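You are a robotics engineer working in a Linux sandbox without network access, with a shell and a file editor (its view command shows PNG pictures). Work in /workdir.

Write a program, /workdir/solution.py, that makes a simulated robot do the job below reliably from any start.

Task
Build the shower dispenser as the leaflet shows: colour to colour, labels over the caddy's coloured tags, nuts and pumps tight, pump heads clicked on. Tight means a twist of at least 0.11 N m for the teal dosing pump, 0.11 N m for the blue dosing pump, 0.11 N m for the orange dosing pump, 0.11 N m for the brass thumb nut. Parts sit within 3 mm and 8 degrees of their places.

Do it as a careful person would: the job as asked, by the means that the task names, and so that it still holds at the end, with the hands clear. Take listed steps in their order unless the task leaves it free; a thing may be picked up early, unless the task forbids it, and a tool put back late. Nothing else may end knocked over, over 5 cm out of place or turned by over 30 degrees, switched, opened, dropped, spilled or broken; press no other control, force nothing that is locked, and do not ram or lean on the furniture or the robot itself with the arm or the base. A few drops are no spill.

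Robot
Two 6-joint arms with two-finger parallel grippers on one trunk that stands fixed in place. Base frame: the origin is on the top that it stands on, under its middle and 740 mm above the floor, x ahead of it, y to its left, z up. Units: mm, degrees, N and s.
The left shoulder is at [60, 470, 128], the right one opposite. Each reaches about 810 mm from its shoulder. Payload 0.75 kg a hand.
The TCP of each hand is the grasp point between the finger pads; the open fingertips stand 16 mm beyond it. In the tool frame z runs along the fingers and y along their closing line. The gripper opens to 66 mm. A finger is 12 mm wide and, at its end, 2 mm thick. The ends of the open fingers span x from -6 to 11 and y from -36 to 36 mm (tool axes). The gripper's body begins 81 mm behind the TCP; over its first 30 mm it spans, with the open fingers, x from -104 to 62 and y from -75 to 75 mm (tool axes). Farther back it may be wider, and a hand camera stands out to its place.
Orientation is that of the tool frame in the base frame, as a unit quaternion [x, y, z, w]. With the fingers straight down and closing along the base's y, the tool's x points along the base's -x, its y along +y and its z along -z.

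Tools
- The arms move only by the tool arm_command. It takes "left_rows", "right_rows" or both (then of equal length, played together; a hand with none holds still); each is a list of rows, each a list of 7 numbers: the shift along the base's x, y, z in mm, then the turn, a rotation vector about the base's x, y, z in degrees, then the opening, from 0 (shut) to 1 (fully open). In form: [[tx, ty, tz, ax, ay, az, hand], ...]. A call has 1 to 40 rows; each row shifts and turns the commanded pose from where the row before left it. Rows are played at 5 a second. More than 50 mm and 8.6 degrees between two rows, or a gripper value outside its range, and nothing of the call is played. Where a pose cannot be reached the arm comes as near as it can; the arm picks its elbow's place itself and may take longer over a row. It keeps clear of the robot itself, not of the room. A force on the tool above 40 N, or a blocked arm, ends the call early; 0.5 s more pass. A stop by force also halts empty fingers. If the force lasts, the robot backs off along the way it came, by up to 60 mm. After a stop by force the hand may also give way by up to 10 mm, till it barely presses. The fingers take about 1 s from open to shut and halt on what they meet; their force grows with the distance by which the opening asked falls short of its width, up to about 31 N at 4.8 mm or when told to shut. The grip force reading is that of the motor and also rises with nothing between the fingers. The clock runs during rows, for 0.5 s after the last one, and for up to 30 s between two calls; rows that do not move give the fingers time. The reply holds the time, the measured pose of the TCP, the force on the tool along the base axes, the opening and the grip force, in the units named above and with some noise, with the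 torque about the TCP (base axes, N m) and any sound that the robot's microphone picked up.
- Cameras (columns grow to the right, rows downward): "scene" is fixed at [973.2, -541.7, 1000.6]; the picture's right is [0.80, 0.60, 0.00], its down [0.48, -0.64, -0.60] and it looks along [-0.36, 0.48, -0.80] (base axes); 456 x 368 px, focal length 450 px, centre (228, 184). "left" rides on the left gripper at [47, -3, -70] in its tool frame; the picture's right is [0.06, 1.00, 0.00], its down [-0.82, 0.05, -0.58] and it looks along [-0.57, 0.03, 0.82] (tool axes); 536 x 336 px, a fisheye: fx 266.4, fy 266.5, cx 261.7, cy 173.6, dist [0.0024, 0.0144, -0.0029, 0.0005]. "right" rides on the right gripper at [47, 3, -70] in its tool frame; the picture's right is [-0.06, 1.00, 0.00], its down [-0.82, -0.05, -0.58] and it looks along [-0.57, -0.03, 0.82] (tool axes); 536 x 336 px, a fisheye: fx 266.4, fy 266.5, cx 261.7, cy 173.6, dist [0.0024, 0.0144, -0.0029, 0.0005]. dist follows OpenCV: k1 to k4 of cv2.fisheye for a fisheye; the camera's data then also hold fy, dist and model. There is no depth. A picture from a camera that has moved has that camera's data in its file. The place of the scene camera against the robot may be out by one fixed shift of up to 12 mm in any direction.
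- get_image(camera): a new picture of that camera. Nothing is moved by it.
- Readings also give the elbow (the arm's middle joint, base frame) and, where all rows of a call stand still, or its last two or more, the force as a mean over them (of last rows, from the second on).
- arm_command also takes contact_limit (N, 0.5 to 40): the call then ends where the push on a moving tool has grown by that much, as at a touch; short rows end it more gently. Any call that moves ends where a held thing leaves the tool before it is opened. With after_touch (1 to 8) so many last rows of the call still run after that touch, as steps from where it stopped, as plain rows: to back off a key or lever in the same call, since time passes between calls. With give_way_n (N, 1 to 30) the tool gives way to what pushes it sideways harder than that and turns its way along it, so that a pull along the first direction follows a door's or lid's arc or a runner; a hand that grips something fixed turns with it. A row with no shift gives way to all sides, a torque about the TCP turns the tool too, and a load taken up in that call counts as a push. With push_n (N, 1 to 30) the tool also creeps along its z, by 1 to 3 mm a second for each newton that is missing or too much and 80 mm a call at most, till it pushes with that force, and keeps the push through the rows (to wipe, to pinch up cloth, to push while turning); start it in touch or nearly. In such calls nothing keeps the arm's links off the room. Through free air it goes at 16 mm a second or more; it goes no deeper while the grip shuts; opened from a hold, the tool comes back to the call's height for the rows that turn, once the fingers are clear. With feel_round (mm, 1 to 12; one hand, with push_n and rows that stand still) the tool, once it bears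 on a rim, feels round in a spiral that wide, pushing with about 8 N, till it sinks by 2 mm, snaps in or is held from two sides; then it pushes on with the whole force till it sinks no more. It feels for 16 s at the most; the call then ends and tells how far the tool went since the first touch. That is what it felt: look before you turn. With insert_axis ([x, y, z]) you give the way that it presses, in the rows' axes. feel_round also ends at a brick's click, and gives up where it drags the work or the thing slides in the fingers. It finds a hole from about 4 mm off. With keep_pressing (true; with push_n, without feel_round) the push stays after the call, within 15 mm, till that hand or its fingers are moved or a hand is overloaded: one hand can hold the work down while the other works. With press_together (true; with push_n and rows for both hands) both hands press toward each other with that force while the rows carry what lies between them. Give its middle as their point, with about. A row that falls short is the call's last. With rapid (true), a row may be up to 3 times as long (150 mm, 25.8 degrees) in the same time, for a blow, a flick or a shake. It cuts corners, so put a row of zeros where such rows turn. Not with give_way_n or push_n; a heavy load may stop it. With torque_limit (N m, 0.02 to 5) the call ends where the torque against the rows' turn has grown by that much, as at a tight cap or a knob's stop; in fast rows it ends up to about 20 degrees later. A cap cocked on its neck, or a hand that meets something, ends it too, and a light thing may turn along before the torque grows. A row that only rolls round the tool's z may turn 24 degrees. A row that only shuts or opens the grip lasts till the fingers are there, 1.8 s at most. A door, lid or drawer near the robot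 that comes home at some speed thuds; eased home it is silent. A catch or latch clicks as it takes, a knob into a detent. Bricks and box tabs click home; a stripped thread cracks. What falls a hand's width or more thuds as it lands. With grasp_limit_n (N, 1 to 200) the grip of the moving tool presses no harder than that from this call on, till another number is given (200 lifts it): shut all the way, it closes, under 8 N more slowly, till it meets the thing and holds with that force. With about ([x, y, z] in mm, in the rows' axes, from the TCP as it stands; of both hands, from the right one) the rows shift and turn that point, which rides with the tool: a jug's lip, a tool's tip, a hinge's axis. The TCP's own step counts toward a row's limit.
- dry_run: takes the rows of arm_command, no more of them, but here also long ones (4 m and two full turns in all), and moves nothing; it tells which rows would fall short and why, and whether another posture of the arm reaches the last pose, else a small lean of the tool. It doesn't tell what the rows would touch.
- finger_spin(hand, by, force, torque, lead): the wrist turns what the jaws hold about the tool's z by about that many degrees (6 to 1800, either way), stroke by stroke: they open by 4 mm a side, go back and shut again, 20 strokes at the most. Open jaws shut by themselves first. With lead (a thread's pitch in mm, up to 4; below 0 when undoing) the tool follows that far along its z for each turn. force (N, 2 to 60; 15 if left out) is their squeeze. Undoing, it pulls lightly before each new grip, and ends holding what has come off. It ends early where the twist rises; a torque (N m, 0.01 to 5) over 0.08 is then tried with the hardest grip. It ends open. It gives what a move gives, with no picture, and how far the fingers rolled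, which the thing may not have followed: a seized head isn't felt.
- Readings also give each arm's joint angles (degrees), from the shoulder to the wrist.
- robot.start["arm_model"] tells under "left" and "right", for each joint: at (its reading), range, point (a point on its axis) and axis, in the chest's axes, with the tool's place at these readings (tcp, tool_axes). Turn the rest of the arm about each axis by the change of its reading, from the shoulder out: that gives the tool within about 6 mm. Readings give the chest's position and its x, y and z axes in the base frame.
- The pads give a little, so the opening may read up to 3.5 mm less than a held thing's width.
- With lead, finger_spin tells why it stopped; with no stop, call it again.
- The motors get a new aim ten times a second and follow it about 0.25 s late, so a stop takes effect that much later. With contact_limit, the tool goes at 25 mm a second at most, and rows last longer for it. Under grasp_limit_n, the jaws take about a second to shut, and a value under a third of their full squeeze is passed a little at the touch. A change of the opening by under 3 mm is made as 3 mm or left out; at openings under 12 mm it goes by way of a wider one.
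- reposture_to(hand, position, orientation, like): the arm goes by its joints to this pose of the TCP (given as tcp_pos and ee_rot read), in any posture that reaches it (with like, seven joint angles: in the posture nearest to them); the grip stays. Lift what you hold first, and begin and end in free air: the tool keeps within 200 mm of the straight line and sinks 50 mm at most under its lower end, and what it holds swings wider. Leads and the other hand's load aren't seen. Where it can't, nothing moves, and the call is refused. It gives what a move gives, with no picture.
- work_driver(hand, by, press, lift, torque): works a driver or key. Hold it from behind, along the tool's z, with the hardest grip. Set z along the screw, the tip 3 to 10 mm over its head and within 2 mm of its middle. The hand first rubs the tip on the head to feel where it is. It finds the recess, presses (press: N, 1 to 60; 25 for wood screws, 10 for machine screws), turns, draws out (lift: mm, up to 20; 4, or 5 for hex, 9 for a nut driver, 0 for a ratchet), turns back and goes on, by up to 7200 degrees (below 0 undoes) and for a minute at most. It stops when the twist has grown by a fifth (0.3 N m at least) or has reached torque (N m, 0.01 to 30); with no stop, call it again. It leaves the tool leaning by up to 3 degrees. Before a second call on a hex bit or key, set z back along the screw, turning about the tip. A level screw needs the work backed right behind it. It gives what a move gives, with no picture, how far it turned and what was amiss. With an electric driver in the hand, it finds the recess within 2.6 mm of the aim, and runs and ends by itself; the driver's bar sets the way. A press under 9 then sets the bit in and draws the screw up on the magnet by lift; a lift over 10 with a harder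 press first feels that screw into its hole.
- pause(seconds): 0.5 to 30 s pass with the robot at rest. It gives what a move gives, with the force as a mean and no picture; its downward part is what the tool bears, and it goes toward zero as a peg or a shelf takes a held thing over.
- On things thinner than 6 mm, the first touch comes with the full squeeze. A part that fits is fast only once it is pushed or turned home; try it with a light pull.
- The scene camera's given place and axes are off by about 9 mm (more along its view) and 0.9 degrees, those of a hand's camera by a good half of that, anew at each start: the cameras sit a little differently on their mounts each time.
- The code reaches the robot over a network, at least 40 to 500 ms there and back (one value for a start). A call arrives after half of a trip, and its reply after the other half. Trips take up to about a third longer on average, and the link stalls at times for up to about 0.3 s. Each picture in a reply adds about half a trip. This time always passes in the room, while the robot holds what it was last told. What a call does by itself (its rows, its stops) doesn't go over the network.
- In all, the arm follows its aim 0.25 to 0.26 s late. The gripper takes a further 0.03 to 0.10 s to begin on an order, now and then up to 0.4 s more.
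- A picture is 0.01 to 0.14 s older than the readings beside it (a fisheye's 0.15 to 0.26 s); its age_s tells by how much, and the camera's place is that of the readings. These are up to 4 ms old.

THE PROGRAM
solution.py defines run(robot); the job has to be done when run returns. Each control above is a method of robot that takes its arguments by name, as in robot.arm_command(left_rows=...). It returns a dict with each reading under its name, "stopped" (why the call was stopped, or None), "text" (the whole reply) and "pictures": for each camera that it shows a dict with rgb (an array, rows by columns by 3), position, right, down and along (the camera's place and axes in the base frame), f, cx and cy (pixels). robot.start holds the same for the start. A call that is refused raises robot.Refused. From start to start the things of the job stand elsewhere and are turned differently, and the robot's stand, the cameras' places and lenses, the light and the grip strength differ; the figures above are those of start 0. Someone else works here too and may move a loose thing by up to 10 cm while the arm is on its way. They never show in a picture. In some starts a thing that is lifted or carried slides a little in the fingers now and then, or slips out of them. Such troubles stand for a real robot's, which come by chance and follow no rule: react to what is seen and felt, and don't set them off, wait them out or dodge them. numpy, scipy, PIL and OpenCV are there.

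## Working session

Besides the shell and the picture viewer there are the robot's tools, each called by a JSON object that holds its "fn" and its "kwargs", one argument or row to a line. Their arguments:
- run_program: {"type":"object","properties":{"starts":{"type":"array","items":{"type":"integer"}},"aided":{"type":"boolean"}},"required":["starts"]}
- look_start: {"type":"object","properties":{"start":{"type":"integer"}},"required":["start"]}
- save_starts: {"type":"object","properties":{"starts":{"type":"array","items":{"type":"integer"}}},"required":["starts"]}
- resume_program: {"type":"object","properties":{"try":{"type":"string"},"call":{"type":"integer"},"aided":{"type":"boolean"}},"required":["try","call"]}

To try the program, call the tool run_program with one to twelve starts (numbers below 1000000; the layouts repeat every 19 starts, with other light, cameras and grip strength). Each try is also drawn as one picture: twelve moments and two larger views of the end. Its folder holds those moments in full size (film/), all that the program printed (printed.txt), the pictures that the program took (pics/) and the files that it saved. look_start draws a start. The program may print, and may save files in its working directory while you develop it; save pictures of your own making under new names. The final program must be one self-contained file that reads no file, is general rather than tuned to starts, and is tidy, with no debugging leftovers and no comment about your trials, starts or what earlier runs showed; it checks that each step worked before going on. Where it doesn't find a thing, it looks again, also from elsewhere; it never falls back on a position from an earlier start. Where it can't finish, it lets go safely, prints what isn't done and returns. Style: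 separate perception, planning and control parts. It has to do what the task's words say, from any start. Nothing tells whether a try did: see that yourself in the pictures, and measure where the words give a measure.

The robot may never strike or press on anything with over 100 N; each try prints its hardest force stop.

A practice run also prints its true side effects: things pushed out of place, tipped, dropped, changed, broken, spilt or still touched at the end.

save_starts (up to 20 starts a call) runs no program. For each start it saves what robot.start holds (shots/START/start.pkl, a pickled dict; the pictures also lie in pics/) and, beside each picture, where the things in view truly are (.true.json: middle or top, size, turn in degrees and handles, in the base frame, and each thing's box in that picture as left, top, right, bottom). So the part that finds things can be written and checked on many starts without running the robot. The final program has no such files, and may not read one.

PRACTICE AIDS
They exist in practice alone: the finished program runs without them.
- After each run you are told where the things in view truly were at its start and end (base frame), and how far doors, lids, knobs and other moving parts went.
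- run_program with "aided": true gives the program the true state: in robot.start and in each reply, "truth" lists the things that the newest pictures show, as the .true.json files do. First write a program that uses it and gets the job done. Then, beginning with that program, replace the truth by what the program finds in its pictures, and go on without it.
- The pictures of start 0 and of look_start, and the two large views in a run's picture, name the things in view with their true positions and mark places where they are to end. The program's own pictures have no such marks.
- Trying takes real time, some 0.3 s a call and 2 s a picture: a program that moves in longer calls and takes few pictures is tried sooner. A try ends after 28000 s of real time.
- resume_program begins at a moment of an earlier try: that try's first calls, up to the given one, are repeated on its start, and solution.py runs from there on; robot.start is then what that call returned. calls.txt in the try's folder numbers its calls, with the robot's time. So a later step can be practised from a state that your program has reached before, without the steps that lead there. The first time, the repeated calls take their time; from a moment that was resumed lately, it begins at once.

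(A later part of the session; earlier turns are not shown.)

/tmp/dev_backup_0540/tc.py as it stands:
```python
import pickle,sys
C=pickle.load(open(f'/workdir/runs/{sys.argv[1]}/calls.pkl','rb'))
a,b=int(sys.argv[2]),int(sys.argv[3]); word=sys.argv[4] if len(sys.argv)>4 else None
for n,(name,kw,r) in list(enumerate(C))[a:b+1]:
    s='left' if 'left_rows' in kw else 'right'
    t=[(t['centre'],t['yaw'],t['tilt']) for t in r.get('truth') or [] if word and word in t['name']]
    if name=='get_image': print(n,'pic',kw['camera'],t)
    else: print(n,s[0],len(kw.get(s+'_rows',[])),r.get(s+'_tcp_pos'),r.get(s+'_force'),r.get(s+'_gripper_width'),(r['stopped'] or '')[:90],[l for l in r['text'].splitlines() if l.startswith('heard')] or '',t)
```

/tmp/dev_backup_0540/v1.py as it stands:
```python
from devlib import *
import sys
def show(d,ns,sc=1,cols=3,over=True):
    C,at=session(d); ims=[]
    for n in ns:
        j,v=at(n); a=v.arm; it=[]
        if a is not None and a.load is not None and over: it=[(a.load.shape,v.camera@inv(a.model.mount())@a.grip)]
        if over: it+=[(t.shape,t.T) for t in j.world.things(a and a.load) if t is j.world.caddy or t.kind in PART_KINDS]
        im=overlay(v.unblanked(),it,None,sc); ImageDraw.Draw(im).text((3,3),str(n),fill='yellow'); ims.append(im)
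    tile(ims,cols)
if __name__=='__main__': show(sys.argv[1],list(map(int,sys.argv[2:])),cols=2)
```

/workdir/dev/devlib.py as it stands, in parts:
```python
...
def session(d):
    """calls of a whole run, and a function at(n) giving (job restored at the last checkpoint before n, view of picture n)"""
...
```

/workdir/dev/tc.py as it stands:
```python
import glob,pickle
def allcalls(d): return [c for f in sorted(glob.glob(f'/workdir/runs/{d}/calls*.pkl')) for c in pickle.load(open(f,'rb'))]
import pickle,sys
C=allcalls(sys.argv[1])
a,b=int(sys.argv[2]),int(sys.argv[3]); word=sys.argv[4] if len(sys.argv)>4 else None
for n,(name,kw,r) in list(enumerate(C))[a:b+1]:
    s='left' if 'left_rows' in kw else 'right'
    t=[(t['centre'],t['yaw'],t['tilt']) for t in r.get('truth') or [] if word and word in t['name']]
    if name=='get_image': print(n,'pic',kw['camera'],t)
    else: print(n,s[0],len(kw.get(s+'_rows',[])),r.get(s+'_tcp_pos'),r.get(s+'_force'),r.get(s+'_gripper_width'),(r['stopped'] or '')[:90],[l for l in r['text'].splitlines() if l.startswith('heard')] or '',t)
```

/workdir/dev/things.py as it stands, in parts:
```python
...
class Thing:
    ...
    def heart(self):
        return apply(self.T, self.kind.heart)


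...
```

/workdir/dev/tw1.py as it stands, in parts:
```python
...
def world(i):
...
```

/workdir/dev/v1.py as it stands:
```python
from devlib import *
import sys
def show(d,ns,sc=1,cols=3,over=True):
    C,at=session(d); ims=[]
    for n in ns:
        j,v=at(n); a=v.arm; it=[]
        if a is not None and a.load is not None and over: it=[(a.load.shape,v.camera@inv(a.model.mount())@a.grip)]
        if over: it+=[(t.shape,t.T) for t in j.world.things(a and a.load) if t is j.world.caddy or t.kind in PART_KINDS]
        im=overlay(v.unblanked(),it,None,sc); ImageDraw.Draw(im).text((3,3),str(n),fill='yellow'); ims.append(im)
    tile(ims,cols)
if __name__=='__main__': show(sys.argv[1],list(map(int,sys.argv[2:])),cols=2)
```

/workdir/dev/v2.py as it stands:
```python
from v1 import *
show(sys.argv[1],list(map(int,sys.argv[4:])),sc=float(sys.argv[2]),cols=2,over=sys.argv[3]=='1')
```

```bash
cd /workdir/runs; for s in 40 24; do echo == $s; a=$(grep "CHECKPOINT" 029_start$s/log.txt | tail -1 | awk '{print substr($1,2)}'); ../dev/lg 029_start$s $a $((a+55)) 190 ; done; s=35; echo == $s; a=$(grep "CHECKPOINT" 029_start$s/log.txt | tail -1 | awk '{print substr($1,2)}'); ../dev/lg 029_start$s $a $((a+100)) 190
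```

```text
== 40
#662 inspect orange pump 1 True [66.9 -0.0 117.0] 0.00 0.58 || true [ 66.2  -0.4 116.8] yaw -32 tilt 0 caddy [362.0, 32.0] 86.0
#662 CHECKPOINT orange pump t 1422.30 cpu 87
#662 plan teal pump head 46 35.95 10.20 (left 43.20 [-0.5 0.0 -0.9]) (left 23 [500.0 135.0])
#664 seen teal pump head left True [-0.1 0.2 -0.2 0.1 0.0 0.4] 0.67
#666 arrived [0.3 1.4 -0.1 0.1 -0.2 0.1]
#668 gripped [0.1 0.5 -1.8 -0.0 0.0 0.2] 21.80 23
#673 set down [0.1 -0.1 -0.2 -0.0 0.0 -0.2]
#676 lies [0.2 0.1 0.3 -0.0 -0.1 -0.3] 0.56
#676 plan teal pump head 52 6.20 inf (left 23 [-0.2 -0.3 -0.9]) None
#678 seen teal pump head left True [0.1 -0.4 -0.4 -0.0 0.0 -0.6] 0.57
#680 arrived [0.3 -0.2 -0.2 -0.1 -0.0 -0.2]
#681 gripped [-1.5 -0.3 -2.0 0.1 0.4 -0.5] 21.80 23
#683 plan teal pump head 1 0.31 inf (left 23.30 [-0.2 -0.3 -0.9]) None
#685 load True [-0.7 0.1 0.6 -1.0 0.1 -3.0] (0.67 0.59) 21.60
#687 lookout [10.0 17.3 0.0] True [-0.4 0.6 0.1 -0.1 -0.0 -0.3] 0.41
#692 settled 2 [0.4 0.0 0.5 -0.1 -0.5 -0.1] || true [-65.4  -0.3 161. ] yaw 2 tilt 1 caddy [362.0, 32.0] 86.0
#701 pushed 24.00 [1.5 -3.1 20.3]  [-5.2 6.1 -18.0 2.8 1.7 0.4]
#702 SLID (0.16 0.08 0.55)
#702 load True [10.9 -3.7 -0.2 1.7 -33.2 3.0] (0.16 0.08 0.55) 20.20
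#703 snap? [-12.1 7.1 -18.2 -18.5 -24.6 -3.8] [10.9 -3.7 -0.2] || true [-61.6   2.  151. ] yaw 10 tilt 9 caddy [362.0, 32.0] 86.0
#706 load True [-0.5 -1.8 -3.4 1.2 0.8 -9.6] (0.47 0.33 0.31) 20.20
#706 SETBACK the caddy does not show past the hand
#709 SETBACK the left arm was stopped (stopped in row 6 (left hand): the force on the tool passed its limit at 40 N (the readings are from after the stop); the commanded pose is now the meas
#709 plan teal pump head 1 inf inf None None
#709 SETBACK there is no place to set the teal pump head down
== 24
#592 inspect orange pump 1 True [66.2 -0.9 117.3] -0.00 0.59 || true [ 66.1   0.5 116.8] yaw -43 tilt 0 caddy [357.0, 30.0] 87.0
#592 CHECKPOINT orange pump t 1231.40 cpu 78
#592 plan teal pump head 42 36.33 12.53 (left 43.20 [-0.3 0.0 -0.9]) (left 23 [500.0 135.0])
#594 seen teal pump head left True [0.1 -0.5 -0.3 0.0 0.0 0.4] 0.67
#596 arrived [0.1 -0.2 -0.5 0.2 0.5 0.0]
#597 gripped [-0.1 0.1 -1.4 0.2 0.5 0.1] 21.90 23
#599 load True [0.3 -0.1 -2.1 0.2 0.3 -0.1] (0.62 0.58) 21.90
#602 set down [0.7 -0.3 0.8 0.1 -0.2 -0.4]
#606 lies [-0.3 -0.6 -0.6 -0.1 -0.0 0.1] 0.53
#606 plan teal pump head 55 6.70 inf (left 23 [-0.2 -0.3 -0.9]) None
#608 seen teal pump head left True [0.1 0.1 0.1 -0.0 -0.1 -0.6] 0.45
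#610 arrived [-0.1 0.0 -0.3 -0.0 0.2 0.2]
#611 gripped [0.0 -0.5 -0.3 -0.2 0.1 0.1] 21.90 23
#613 plan teal pump head 1 0.45 inf (left 23.40 [-0.2 -0.3 -0.9]) None
#617 lookout [-17.3 -10.0 0.0] True [0.7 0.7 0.5 0.0 0.1 -0.3] 0.44
#624 settled 2 [-0.4 0.0 -2.5 -0.1 -0.3 0.2] || true [-65.6   1.9 158. ] yaw 0 tilt 0 caddy [357.0, 30.0] 87.0
#633 pushed 24.00 [1.0 -2.2 21.0]  [-8.2 4.7 -22.7 3.0 2.7 0.0]
#634 SLID (0.18 0.08 0.41)
#634 load True [-10.5 -0.4 -18.3 0.7 -27.2 -0.6] (0.18 0.08 0.41) 18.00
#635 snap? [-2.1 1.0 0.5 -12.8 -20.2 0.9] [-10.5 -0.4 -18.3] || true [-62.8   5.  155. ] yaw -1 tilt 24 caddy [357.0, 30.0] 87.0
#638 load True [-0.3 0.1 -0.1 0.5 -2.6 -1.5] (0.41 0.33 0.52) 17.80
#640 lookout [-30.0 52.0 0.0] True [-1.6 -0.5 -0.2 0.0 0.0 -0.4] 0.35
#640 SETBACK the left arm cannot reach along that line
== 35
#331 inspect first nut 1 True [-118.4 -1.2 116.5] -0.00 0.71 || true [-118.    -1.1  116. ] yaw 67 tilt 0 caddy [347.0, 34.0] 88.0
#331 CHECKPOINT first nut t 708.60 cpu 62
#331 plan second nut 13 11.90 inf (left 25.60 [-0.3 -0.1 -0.9]) None
#334 seen second nut left True [0.6 -0.5 -0.4 0.0 0.0 -0.0] 0.60
#336 arrived [-0.1 -0.1 -1.6 -0.1 0.5 0.2]
#337 gripped [0.4 -2.3 -1.8 -0.4 0.3 0.2] 21.70 25.60
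#339 load True [-4.4 1.0 6.6 0.4 -0.4 -1.8] (0.81 0.50) 21.70
#339 plan second nut 1 0.00 inf (left 23.20 [-0.3 -0.1 -0.9]) None
#343 lookout [10.0 17.3 0.0] True [0.4 0.2 1.1 -0.1 0.0 -0.0] 0.36
#351 settled 5 [0.1 0.9 -2.8 0.8 -0.1 -0.1] || true [-118.    -1.1  116. ] yaw 67 tilt 0 caddy [347.0, 34.0] 88.0
#354 below? [-3.0] 3.00 [2.0 -0.2] 2.10 || true [-118.    -1.1  116. ] yaw 67 tilt 0 caddy [347.0, 34.0] 88.0
#359 inspect second nut 1 False [118.9 0.0 122.0] -0.00 0.00 || true [-118.    -1.1  116. ] yaw 67 tilt 0 caddy [347.0, 34.0] 88.0
#362 inspect second nut 2 False [118.9 0.0 122.0] -0.00 0.00 || true [-118.    -1.1  116. ] yaw 67 tilt 0 caddy [347.0, 34.0] 88.0
#366 inspect second nut 3 False [118.9 0.0 122.0] 0.00 0.00 || true [-118.    -1.1  116. ] yaw 67 tilt 0 caddy [347.0, 34.0] 88.0
#366 measured second nut False 0.22
#366 SETBACK the second nut is not on the caddy
#375 relocate second nut False 0.67 [357.1 100.2 124.0] [-0.0 0.0 1.0] || true [-118.    -1.1  116. ] yaw 67 tilt 0 caddy [347.0, 34.0] 88.0
#375 plan second nut 134 5.28 inf (left 25.60 [0.0 0.0 -1.0]) None
#377 seen second nut left True [0.7 -1.9 0.0 0.1 0.2 0.0] 0.72
#379 arrived [-0.2 0.7 -0.9 0.3 0.1 0.2]
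#380 gripped [-1.0 0.2 -1.4 0.2 0.4 0.2] 22.70 25.60
#382 plan second nut 1 0.00 inf (left 24.10 [0.0 0.0 -1.0]) None
#383 SETBACK the left arm was stopped (stopped in row 22 (left hand): the held thing left the tool; the commanded pose is now the measured one)
#395 relocate second nut False 0.56 [368.4 121.8 124.3] [-0.0 -0.0 1.0] || true [-121.8   -0.7  116. ] yaw 66 tilt 4 caddy [332.0, 71.0] 69.0
#395 plan second nut 62 4.78 inf (left 25.60 [-0.0 -0.0 -1.0]) None
#397 seen second nut left True [-4.8 3.8 0.2 -0.2 -0.1 0.0] 0.56
#399 arrived [2.9 0.3 12.8 -0.5 -1.3 0.1]
#399 SETBACK something is in the way of the fingers at the second nut
#411 relocate second nut False 0.54 [367.9 123.2 124.3] [-0.0 -0.0 1.0] || true [-121.5   -1.6  116. ] yaw 66 tilt 4 caddy [332.0, 71.0] 69.0
#411 plan second nut 62 4.63 inf (left 25.60 [0.0 -0.0 -1.0]) None
#413 seen second nut left True [-1.6 2.1 0.2 -0.0 0.1 0.0] 0.45
#415 arrived [0.6 0.3 11.5 -0.5 -0.8 -0.3]
#415 SETBACK something is in the way of the fingers at the second nut
#427 relocate second nut False 0.56 [368.8 122.8 124.3] [-0.0 0.0 1.0] || true [-121.5   -1.6  116. ] yaw 66 tilt 4 caddy [332.0, 71.0] 69.0
#427 plan second nut 67 4.84 inf (left 25.60 [-0.0 0.0 -1.0]) None
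#429 seen second nut left True [-2.5 7.7 0.5 0.0 -0.1 0.0] 0.62
#431 arrived [2.1 -0.4 12.0 -0.9 -1.0 0.2]
#431 SETBACK something is in the way of the fingers at the second nut
```

```bash
cd /workdir/dev; ./lg 029_start35 0 62 200; cat > tq1.py <<'EOF'
from devlib import *
import sys
C,at=session(sys.argv[1]); j,v=at(int(sys.argv[2]))
for t in j.world.parts: print(t.name,t.heart().round(),round(t.proof,2))
EOF
python tq1.py 029_start35 334; python v2.py 029_start35 1 1 334 339; ls /workdir/runs/*/calls.pkl | tr '\n' ' '; cat ts1.py | head -40
```

```text
#45 arms [6, 7]
#45 surveyed [('orange bottle', np.float64(0.34)), ('orange pump head', np.float64(0.36))]
#45 CHECKPOINT caddy t 119.00 cpu 41
#45 CHECKPOINT teal bottle t 119.00 cpu 41
#45 CHECKPOINT blue bottle t 119.00 cpu 41
#45 CHECKPOINT orange bottle t 119.00 cpu 41
#45 caddy to [354.0 40.0] 90.00 ['blue pump'] [] 5.37
#45 clear blue pump 27.30 (left 32.40 [554.5 82.2])
#48 seen blue pump left True [1.6 -0.5 -0.3 -0.0 -0.2 -0.2] 0.63
#50 arrived [-0.4 -0.1 -1.8 -0.1 0.3 -0.0]
#51 gripped [-0.1 -0.1 -1.9 -0.2 -0.0 0.0] 29.80 32.40
#56 set down [0.5 0.9 -0.9 0.0 0.3 0.3]
#60 lies [0.2 0.5 -1.3 -0.2 -0.3 1.1] 0.64
teal bottle [353. -34.  64.] 0.54
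blue bottle [355.  33.  64.] 0.45
orange bottle [357.  99.  64.] 0.34
locking bar [355.  32. 114.] 0.56
teal pump [583. 475.  16.] 0.53
blue pump [550.  90.  15.] 0.57
orange pump [567. 191.  16.] 0.6
teal pump head [503. 263.  13.] 0.65
blue pump head [498. 330.  12.] 0.48
orange pump head [575. 375.  13.] 0.36
first nut [351. -86. 125.] 0.73
second nut [448. 414.  12.] 0.64
/workdir/runs/006_start8/calls.pkl /workdir/runs/008_start0/calls.pkl /workdir/runs/008_start1/calls.pkl /workdir/runs/008_start10/calls.pkl /workdir/runs/008_start11/calls.pkl /workdir/runs/008_start2/calls.pkl /workdir/runs/008_start3/calls.pkl /workdir/runs/008_start4/calls.pkl /workdir/runs/008_start5/calls.pkl /workdir/runs/008_start6/calls.pkl /workdir/runs/008_start7/calls.pkl /workdir/runs/008_start8/calls.pkl /workdir/runs/008_start9/calls.pkl /workdir/runs/009_start12/calls.pkl /workdir/runs/009_start13/calls.pkl /workdir/runs/009_start14/calls.pkl /workdir/runs/009_start15/calls.pkl /workdir/runs/009_start16/calls.pkl /workdir/runs/009_start17/calls.pkl /workdir/runs/009_start18/calls.pkl /workdir/runs/010_start15/calls.pkl /workdir/runs/012_start15/calls.pkl /workdir/runs/013_start15/calls.pkl /workdir/runs/014_start15/calls.pkl /workdir/runs/015_start15/calls.pkl /workdir/runs/016_start15/calls.pkl /workdir/runs/017_start15/calls.pkl /workdir/runs/018_start15/calls.pkl /workdir/runs/019_start15/calls.pkl /workdir/runs/020_start15/calls.pkl /workdir/runs/021_start15/calls.pkl /workdir/runs/022_start15/calls.pkl /workdir/runs/024_start1/calls.pkl /workdir/runs/024_start3/calls.pkl /workdir/runs/026_start3/calls.pkl /workdir/runs/028_start0/calls.pkl from job import *
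from devlib import pickle, tile, overlay
from truthlib import start_truth
np.set_printoptions(precision=1,suppress=True,linewidth=200)
class R: pass
for i in list(range(19))+[19,21,38,43,57,65,76,87,109,131]:
    r=R(); r.start=pickle.load(open(f'/workdir/shots/{i}/start.pkl','rb')); j=Job(r); w=j.world; e=j.eyes
    v=[e.view(r.start['pictures']['scene'])]; t0=time.time(); tr={t['name']:t for t in start_truth(i)}; out=''
    for th,name,seed in ((w.leaflet,'dispenser leaflet',(190,0)),(w.caddy,'dispenser caddy',(470,0))):
        e.find(th,v,[np.array(seed)],160)
        out+=f' {th.name} {th.proof:.2f} '+('None' if th.T is None else f"{th.T[:2,3]-tr[name]['centre'][:2]} {wrap(azimuth(th.T[:,0])-tr[name]['yaw'],180):.1f}")
    print(i,out,round(time.time()-t0,1))
```

View /tmp/s.png

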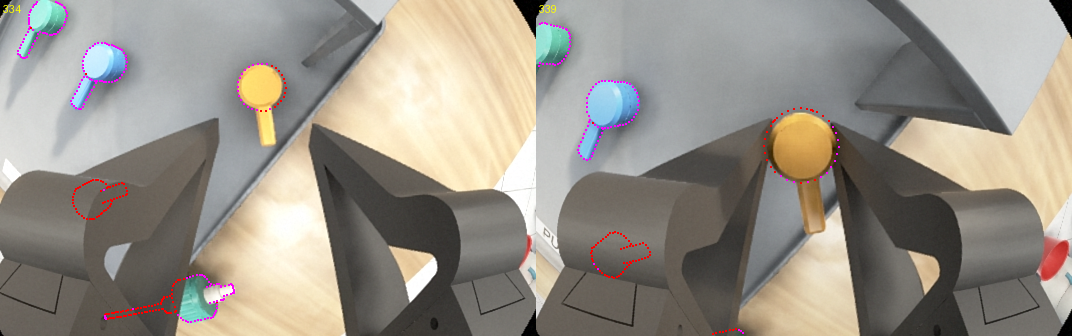

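```bash
cd /workdir/dev; cat camera.py
```

```text
from room import *
# ======================================================================================
# Perception: pictures, and fitting shapes to their edges
# ======================================================================================

HUES = {"teal": unit((-0.93, -0.21)), "blue": unit((-0.6, 0.47)), "orange": unit((0.25, -1.0)), "brass": unit((0.25, -1.0))}
OPPONENTS = {"teal": (-1, 0.8, 0.2), "blue": (-0.8, -0.2, 1), "orange": (0.6, 0.4, -1)}


def paintness(paint, rgb):
    """A measure, nearly free of exposure, that is higher on this paint than on what usually surrounds it."""
    red, green, blue = (np.log(rgb[..., k] + 12) for k in range(3))
    if paint in HUES:
        (u, v), a, b = HUES[paint].tolist(), red - green, blue - green
        return np.maximum(a * u + b * v - np.abs(a * v - b * u), 0)
    if paint == "white":
        return np.minimum(np.minimum(red, green), blue)
    if paint in ("dark", "metal"):
        return -np.maximum(np.maximum(red, green), blue)
    return 1.5 * (blue - red)


def sample(image, pixels):
    """Bilinear samples of an image at an array of pixels (rows x columns x 2)."""
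    pixels = np.asarray(pixels, np.float32)
    return cv2.remap(image, pixels[..., 0], pixels[..., 1], cv2.INTER_LINEAR, borderMode=cv2.BORDER_REPLICATE)


class View:
    """One picture, its lens, and the place of its camera."""

    def __init__(self, picture):
        self.rgb = np.asarray(picture["rgb"], np.float32)
        self.height, self.width = self.rgb.shape[:2]
        self.focal = np.array([picture["f"], picture.get("fy", picture["f"])], float)
        self.centre = np.array([picture["cx"], picture["cy"]], float) - 0.5
        self.dist = np.asarray(picture["dist"], float) if picture.get("model") == "fisheye" else None
        axes = np.array([picture["right"], picture["down"], picture["along"]], float).T
        self.given = self.camera = pose(Rotation.from_matrix(axes).as_matrix(), picture["position"])
        self.doubt = (0.4, 0.15)
        self.usable = np.ones((self.height, self.width), bool)

    def bend(self, angle):
        k, a = self.dist.tolist(), angle ** 2
        return angle * (1 + a * (k[0] + a * (k[1] + a * (k[2] + a * k[3]))))

    def project(self, points):
        """Pixels of points given in the camera's frame."""
        flat, depth = points[..., :2], points[..., 2:]
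        if self.dist is None:
            scaled = flat / np.maximum(depth, 1e-3)
        else:
            off = np.sqrt(flat[..., :1] ** 2 + flat[..., 1:] ** 2 + 1e-12)
            scaled = flat * (self.bend(np.arctan2(off, depth)) / off)
        return scaled * self.focal.astype(points.dtype) + self.centre.astype(points.dtype)

    def pixels_of(self, points):
        return self.project(apply(inv(self.camera), points))

    def blank(self, bodies):
        """Leaves out the lens's dark corners, and convex bodies given by their corners in the camera's frame."""
        mask = cv2.circle(np.zeros((self.height, self.width), np.uint8), tuple(self.centre.astype(int)), 298, 1, -1)
        for corners in bodies:
            points = np.linspace(corners, np.roll(corners, len(corners) // 2, 0), 5).reshape(-1, 3)
            cv2.fillConvexPoly(mask, cv2.convexHull(np.round(self.project(points)).astype(np.int32)), 0)
        self.usable = cv2.erode(mask, np.ones((7, 7), np.uint8)) > 0

    def unblanked(self):
        view = copy.copy(self)
        view.usable = np.ones_like(self.usable)
        return view

    def sees(self, pixels):
        u, v = np.round(pixels[..., 0]).astype(int), np.round(pixels[..., 1]).astype(int)
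        inside = (u >= 2) & (v >= 2) & (u < self.width - 2) & (v < self.height - 2)
        return inside & self.usable[v.clip(0, self.height - 1), u.clip(0, self.width - 1)]

    @functools.lru_cache(30)
    def painted(self, paint):
        return paintness(paint, cv2.GaussianBlur(self.rgb, (0, 0), 0.7)).astype(np.float32)

    @functools.lru_cache(40)
    def slopes(self, paint, blur):
        """Per pixel, the direction in which the paint fades (shorter where faint), and whether the pixel counts."""
        level = cv2.GaussianBlur(self.painted(paint), (0, 0), blur)
        across, down = cv2.Sobel(level, cv2.CV_32F, 1, 0, scale=-0.125), cv2.Sobel(level, cv2.CV_32F, 0, 1, scale=-0.125)
        counts = np.pad(self.usable[2:-2, 2:-2], 2).astype(np.float32)
        scale = counts / np.sqrt(across ** 2 + down ** 2 + (0.05 / blur) ** 2)
        return cv2.merge([across * scale, down * scale, counts])


def visible_edges(view, shape, T, others=(), in_picture=True):
    """Index, pixel and outward pixel normal of the edge samples that show with the shape at T (camera frame).
    The others are (shape, pose) pairs, also in the camera's frame, that may stand in the way."""
    eye = inv(T)[:3, 3]
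    to_eye = eye - shape.points
    first, second = (shape.first * to_eye).sum(1) > 0, (shape.second * to_eye).sum(1) > 0
    index = np.flatnonzero(np.where(shape.drawn, first, first != second))
    if in_picture:
        index = index[view.sees(view.project(apply(T, shape.points[index])))]
    index = index[~shape.hides(eye, shape.points[index])]
    for other, place in others:
        back = inv(place)
        index = index[~other.hides(back[:3, 3], apply(back @ T, shape.points[index]))]
    points = shape.points[index]
    pixels = view.project(apply(T, points))
    along = view.project(apply(T, points + 0.1 * shape.tangents[index])) - pixels
    normals = np.c_[along[:, 1], -along[:, 0]] / np.maximum(np.linalg.norm(along, axis=1, keepdims=True), 1e-9)
    out = shape.second[index] + shape.first[index] * ~shape.drawn[index, None]
    outward = view.project(apply(T, points + 0.1 * out)) - pixels
    return index, pixels, normals * np.where((outward * normals).sum(1) < 0, -1, 1)[:, None]


def match_shifts(view, shape, T, shifts, step, others=(), most=90):
    """For the shape at T moved by each shift (camera frame): the summed agreement of its outline with the picture,
    and the number of samples that count."""
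    index, _, normals = visible_edges(view, shape, T, others, in_picture=False)
    chosen = np.linspace(0, len(index) - 1, min(most, len(index))).astype(int)
    wanted = 0.5 * step * view.focal[0] / length(apply(T, shape.middle))
    blur = min((1.0, 1.5, 2.2, 3.3, 5.0, 7.5), key=lambda b: abs(math.log(b / wanted)))
    total, count = np.zeros(len(shifts)), np.zeros(len(shifts))
    for paint in set(shape.paints[index[chosen]]):
        part = chosen[shape.paints[index[chosen]] == paint]
        points = apply(T, shape.points[index[part]]).astype(np.float32) + shifts.astype(np.float32)[:, None]
        found = sample(view.slopes(paint, blur), view.project(points))
        agreement = found[..., 0] * normals[part, 0] + found[..., 1] * normals[part, 1]
        across = found[..., 0] * normals[part, 1] - found[..., 1] * normals[part, 0]
        total += (agreement ** 2 - across ** 2 if paint == "metal" else agreement * np.abs(agreement)).sum(1)
        count += found[..., 2].sum(1)
    return total / max(len(chosen), 1), count / max(len(chosen), 1)


def edge_offsets(view, pixels, normals, paints, spread):
    """How far along each normal the picture shows the edge (pixels), and how far that is to be believed (0 to 1)."""
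    steps = grid(math.ceil(2.5 * spread + 3), 0.5)
    line = pixels[:, None] + steps[:, None] * normals[:, None]
    sideways = normals[:, None, ::-1] * (1, -1)
    colour = sum(sample(view.rgb, line + k * sideways) for k in (-1, 0, 1)) / 3
    light = (colour / 255) ** 1.4
    rise = np.linalg.norm(light[:, 4:-2] - light[:, 2:-4], axis=2)
    clear = np.linalg.norm(np.log((colour[:, 6:] + 25) / (colour[:, :-6] + 25)), axis=2)
    for paint in set(paints) - {"metal"}:
        part = paints == paint
        level = paintness(paint, colour[part])
        clear[part] = np.minimum(clear[part], 2 * (level[:, :-6] - level[:, 6:]))
        if paint in HUES:
            level = colour[part] @ OPPONENTS[paint] if paint in OPPONENTS else level
            rise[part] = np.maximum(level[:, 2:-4] - level[:, 4:-2], 0)
    before, here, after = rise[:, :-2], rise[:, 1:-1], rise[:, 2:]
    peak = (here > before) & (here >= after)
    places = steps[4:-4] + 0.25 * np.clip((before - after) / np.minimum(before - 2 * here + after, -1e-9), -2, 2)
    odds = peak * np.clip((clear[:, 1:-1] - 0.04) / 0.25, 0, 1.5) * np.exp(-0.5 * (places / spread) ** 2)
    odds *= np.sqrt(here / np.maximum(cv2.dilate(here, np.ones((1, 9))), 1e-9))
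    rows, best = np.arange(len(odds)), odds.argmax(1)
    return places[rows, best], odds[rows, best] / (odds.sum(1) + 0.1)


class Sighting:
    """What one picture tells of a shape's pose in the camera's frame: a quadratic in a twist of the pose T."""

    def __init__(self, view, T, information, pull, quality, count):
        self.view, self.T, self.information, self.pull = view, T, information, pull
        self.quality, self.count = quality, count

    def equations(self, shift, turn):
        """Rows A and values b with A @ twist = b at unit noise, where the camera's place is doubtful by so much."""
        eye = inv(self.T)[:3, 3]
        swing = np.vstack([np.radians(np.cross(eye, np.eye(3))).T, np.eye(3)]) * turn
        doubt = np.diag([shift ** 2] * 3 + [0] * 3) + swing @ swing.T
        soften = np.linalg.inv(np.eye(6) + self.information @ doubt)
        values, vectors = np.linalg.eigh(soften @ self.information)
        root = np.sqrt(np.maximum(values, 1e-9))
        return root[:, None] * vectors.T, vectors.T @ soften @ self.pull / root


def sight(view, shape, guess, sigma, spread=4.0, others=(), start=None):
    """Fits a shape to the edges of one picture. The pose (camera frame) is believed to lie within sigma, a twist in
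    the shape's own frame, of the guess; the search begins at start, up to spread pixels off."""
    T = guess if start is None else start
    prior, swell = np.pad(precision(sigma), (0, 1)), 0.0
    prior[6, 6] = 1 / 0.3 ** 2
    for width in np.r_[np.geomspace(spread, 0.9, 3 + int(3 * math.log(spread))), 0.8, 0.8]:
        index, pixels, normals = visible_edges(view, shape, T, others)
        if len(index) < 8:
            return None
        offsets, belief = edge_offsets(view, pixels + swell * normals, normals, shape.paints[index], width)
        points = shape.points[index]
        moved = [view.project(apply(T @ twist(0.01 * e), points)) for e in np.eye(6)]
        A = np.array([((m - pixels) * normals).sum(1) / 0.01 for m in moved] + [np.ones(len(index))]).T
        weights = belief / (0.4 * width) ** 2 / max(1.0, belief.sum() / 30)
        H, g = A.T @ (A * weights[:, None]), A.T @ (weights * offsets)
        x = np.linalg.solve(H + prior, g - prior @ np.r_[untwist(inv(guess) @ T), swell])
        last, last_swell, T, swell = T, swell, T @ twist(x[:6]), swell + x[6]
    share = H[:6, 6] / (H[6, 6] + prior[6, 6])
    quality = np.mean(np.minimum(belief / 0.7, 1) * (np.abs(offsets - A @ x) < 0.9))
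    seen = Sighting(view, last, H[:6, :6] - np.outer(share, H[6, :6]),
                    g[:6] - share * (g[6] - prior[6, 6] * last_swell), quality, len(index))
    seen.fitted = T
    return seen
```

```bash
cd /workdir/dev; python tc.py 029_start40 691 712 "teal pump head" | cut -c1-200; python tc.py 029_start24 623 641 "teal pump head" | cut -c1-200; grep -h -E "plan .* head 1 |pushed|snapped|snap\?|press " ../runs/029_start{37,27,23}/log.txt ../runs/027_start0/log.txt | cut -c1-130; python v2.py 029_start40 1 0 685 702 706 
```

```text
691 l 3 [350.3, -40.6, 179.9] [4.3, -7.9, 1.5] 21.6   [([368.0, -34.0, 170.0], 88.0, 1)]
692 pic scene [([368.0, -34.0, 170.0], 88.0, 1)]
693 l 6 [350.3, -40.8, 173.8] [5.0, -10.0, 3.2] 21.6   [([368.0, -35.0, 164.0], 87.0, 0)]
694 l 3 [350.3, -39.3, 173.0] [2.6, -5.1, 3.5] 21.6   [([368.0, -33.0, 163.0], 88.0, 0)]
695 l 3 [350.1, -38.5, 172.4] [2.0, -4.7, 6.1] 21.6   [([368.0, -32.0, 162.0], 88.0, 1)]
696 l 3 [349.7, -38.1, 172.0] [0.3, 0.1, 7.3] 21.6   [([367.0, -32.0, 162.0], 88.0, 1)]
697 l 3 [349.7, -38.2, 171.9] [2.6, -4.4, 11.9] 21.6   [([367.0, -32.0, 162.0], 88.0, 1)]
698 l 3 [349.5, -38.4, 170.5] [4.9, -8.6, 16.9] 21.6   [([367.0, -32.0, 160.0], 88.0, 1)]
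699 l 3 [348.1, -37.4, 168.5] [3.1, -5.4, 17.0] 21.6   [([366.0, -31.0, 161.0], 89.0, 8)]
700 l 3 [347.3, -36.7, 166.0] [3.8, -7.4, 20.2] 21.6   [([366.0, -31.0, 161.0], 89.0, 10)]
701 l 3 [345.2, -34.7, 155.4] [1.5, -3.1, 20.3] 20.2   [([366.0, -30.0, 160.0], 96.0, 8)]
702 pic left [([366.0, -30.0, 160.0], 96.0, 9)]
703 pic scene [([366.0, -30.0, 160.0], 96.0, 9)]
704 l 5 [344.3, -34.8, 155.7] [4.9, -9.3, -0.4] 20.2   [([366.0, -30.0, 160.0], 96.0, 8)]
705 l 11 [342.9, -32.2, 176.3] [-6.8, 14.8, -16.5] 20.2   [([365.0, -27.0, 180.0], 96.0, 6)]
706 pic left [([365.0, -27.0, 180.0], 96.0, 6)]
707 l 5 [338.0, -34.7, 169.4] [-4.2, 6.2, -11.0] 20.2   [([360.0, -30.0, 173.0], 95.0, 5)]
708 l 2 [338.0, -34.7, 169.4] [-4.5, 7.0, -11.2] 20.2   [([360.0, -30.0, 173.0], 95.0, 5)]
709 l 19 [392.2, 25.8, 157.1] [-4.9, 12.0, -4.4] 20.2 stopped in row 6 (left hand): the force on the tool passed its limit at 40 N (the readings  [([413.0, 32.0, 160.0], 101.0, 4)]
710 l 2 [391.3, 24.2, 157.3] [-5.1, 11.9, -5.3] 20.2   [([412.0, 30.0, 160.0], 101.0, 4)]
711 l 17 [331.6, 459.1, 317.8] [3.9, -1.3, 2.8] 20.2   [([347.0, 470.0, 317.0], 136.0, 4)]
712 pic scene [([347.0, 470.0, 317.0], 136.0, 4)]
623 l 3 [350.2, -37.9, 182.4] [3.4, -8.0, 1.6] 21.9   [([362.0, -36.0, 167.0], 87.0, 0)]
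624 pic scene [([362.0, -36.0, 167.0], 87.0, 0)]
625 l 6 [350.6, -37.2, 179.5] [4.0, -9.4, 4.2] 21.9   [([363.0, -35.0, 164.0], 88.0, 1)]
626 l 3 [350.3, -37.2, 179.3] [1.5, -3.4, 5.1] 21.9   [([362.0, -35.0, 164.0], 88.0, 1)]
627 l 3 [350.1, -36.3, 179.2] [2.9, -4.4, 9.0] 21.9   [([362.0, -34.0, 164.0], 88.0, 1)]
628 l 3 [349.8, -35.7, 179.3] [-0.9, 1.2, 9.7] 21.9   [([362.0, -33.0, 164.0], 88.0, 1)]
629 l 3 [349.8, -35.5, 179.2] [0.3, -0.6, 14.5] 21.9   [([362.0, -33.0, 164.0], 88.0, 1)]
630 l 3 [348.2, -34.3, 174.5] [0.2, -0.3, 16.6] 21.9   [([360.0, -31.0, 164.0], 89.0, 20)]
631 l 3 [347.5, -33.9, 173.4] [-0.6, -0.4, 17.7] 21.8   [([360.0, -30.0, 164.0], 89.0, 25)]
632 l 3 [347.6, -33.7, 172.3] [1.1, -2.5, 22.7] 21.8   [([360.0, -30.0, 164.0], 90.0, 25)]
633 l 3 [342.6, -32.5, 156.6] [1.0, -2.2, 21.0] 18.0   [([359.0, -33.0, 164.0], 86.0, 24)]
634 pic left [([359.0, -33.0, 164.0], 86.0, 24)]
635 pic scene [([359.0, -33.0, 164.0], 86.0, 24)]
636 l 5 [342.6, -32.0, 157.0] [3.5, -7.6, 2.0] 17.8   [([359.0, -32.0, 164.0], 86.0, 24)]
637 l 8 [342.7, -30.8, 176.5] [-5.5, 9.8, -3.3] 17.8   [([359.0, -31.0, 184.0], 88.0, 25)]
638 pic left [([359.0, -31.0, 184.0], 88.0, 25)]
639 l 8 [315.6, 18.6, 177.2] [-6.8, 9.7, -4.2] 17.8   [([334.0, 16.0, 179.0], 88.0, 1)]
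640 pic left [([334.0, 16.0, 179.0], 88.0, 1)]
641 l 5 [315.9, 18.7, 179.4] [-6.5, 9.8, -3.2] 17.8   [([335.0, 16.0, 181.0], 88.0, 1)]
#713 plan teal pump head 1 0.00 inf (left 43.60 [-0.3 0.0 -0.9]) None
#728 pushed 15.00 [1.1 -2.2 15.3] heard: snap [-1.0 1.6 -7.3 0.9 0.2 -0.4]
#729 snapped || true [-64.8   0.2 147. ] yaw 0 tilt 0 caddy [329.0, 37.0] 89.0
#734 plan blue pump head 1 inf 37.47 None (left 43.20 [350.0 270.0])
#756 plan blue pump head 1 0.00 inf (left 23.40 [0.1 -0.3 -0.9]) None
#773 pushed 21.00 [3.1 -4.6 21.0] heard: snap [-0.6 -0.0 -9.1 0.6 0.6 0.2]
#774 snapped || true [  1.2   0.3 147. ] yaw 3 tilt 1 caddy [329.0, 37.0] 89.0
#786 plan orange pump head 1 0.00 inf (left 23.40 [0.0 -0.0 -1.0]) None
#800 pushed 18.00 [2.3 -2.9 19.3] heard: snap [-0.6 0.5 -8.4 0.5 0.2 -0.0]
#801 snapped || true [ 66.2   0.5 147. ] yaw 1 tilt 0 caddy [329.0, 37.0] 89.0
#605 plan teal pump head 1 0.00 inf (left 43.60 [-0.3 0.0 -0.9]) None
#621 pushed 15.00 [2.9 -1.8 20.9] heard: snap [-0.8 2.2 -8.3 1.0 0.5 -0.3]
#622 snapped || true [-65.8   0.1 147. ] yaw -1 tilt 0 caddy [343.0, 51.0] 89.0
#627 plan blue pump head 1 35.12 40.22 (left 43.20 [-0.5 0.0 -0.9]) (left 43.20 [450.0 495.0])
#634 plan blue pump head 1 0.00 inf (left 43.60 [-0.5 0.0 -0.9]) None
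#646 pushed 12.00 [1.5 -2.3 16.1] heard: snap [0.4 2.1 -8.4 0.9 0.6 -0.1]
#647 snapped || true [  0.2   0.3 147. ] yaw -1 tilt 1 caddy [343.0, 51.0] 89.0
#659 plan orange pump head 1 0.00 inf (left 23.50 [0.0 0.0 -1.0]) None
#674 pushed 12.00 [0.8 -0.3 19.9] heard: snap [-0.6 0.6 -8.1 0.9 0.7 -0.1]
#675 snapped || true [ 65.2  -0.6 146. ] yaw 1 tilt 4 caddy [343.0, 51.0] 89.0
#882 plan teal pump head 1 0.00 inf (left 43.70 [-0.3 -0.0 -0.9]) None
#898 pushed 12.00 [2.2 -2.4 17.2] heard: snap [-0.9 1.8 -8.0 0.9 0.3 -0.2]
#899 snapped || true [-65.5  -0.1 147. ] yaw -2 tilt 1 caddy [328.0, 45.0] 87.0
#904 plan blue pump head 1 28.59 inf (left 43.20 [-0.5 0.0 -0.9]) None
#913 plan blue pump head 1 0.00 inf (left 43.70 [-0.5 -0.0 -0.9]) None
#925 pushed 12.00 [3.0 -5.1 18.9] heard: snap [-1.2 1.9 -8.4 1.0 0.4 -0.3]
#926 snapped || true [  0.6  -0.7 147. ] yaw 0 tilt 1 caddy [328.0, 45.0] 87.0
#938 plan orange pump head 1 0.00 inf (left 23.30 [0.0 0.0 -1.0]) None
#953 pushed 15.00 [0.7 0.0 21.4] heard: snap [0.7 1.3 -8.6 0.8 0.5 -0.0]
#954 snapped || true [ 66.6  -0.2 147. ] yaw -1 tilt 0 caddy [328.0, 45.0] 87.0
#678 plan teal pump head 1 0.00 inf (left 23.30 [-0.1 -0.3 -0.9]) None
#698 pushed 27.00 [2.0 -6.9 24.6] heard: snap [-4.8 2.3 -24.4 2.8 1.9 0.2]
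#699 snap? heard: snap [0.0 0.0 0.0] || true [-65.6   1.7 148. ] yaw -14 tilt 5 caddy [332.0, 40.0] 86.0
#713 plan blue pump head 1 0.15 inf (left 23.30 [0.2 -0.3 -0.9]) None
#730 pushed 21.00 [3.1 -4.2 23.8] heard: snap [-0.8 -0.5 -8.3 0.3 0.9 0.1]
#731 snap? heard: snap [0.0 0.0 0.0] || true [  0.7   0.3 147. ] yaw 0 tilt 0 caddy [332.0, 40.0] 86.0
#743 plan orange pump head 1 0.00 inf (left 22.90 [-0.0 -0.0 -1.0]) None
#761 pushed 12.00 [0.6 -0.2 18.3] heard: snap [-0.0 -0.0 -6.3 0.5 0.3 0.0]
#762 snap? heard: snap [0.0 0.0 0.0] || true [ 65.9  -0.1 147. ] yaw 0 tilt 1 caddy [332.0, 40.0] 86.0
```

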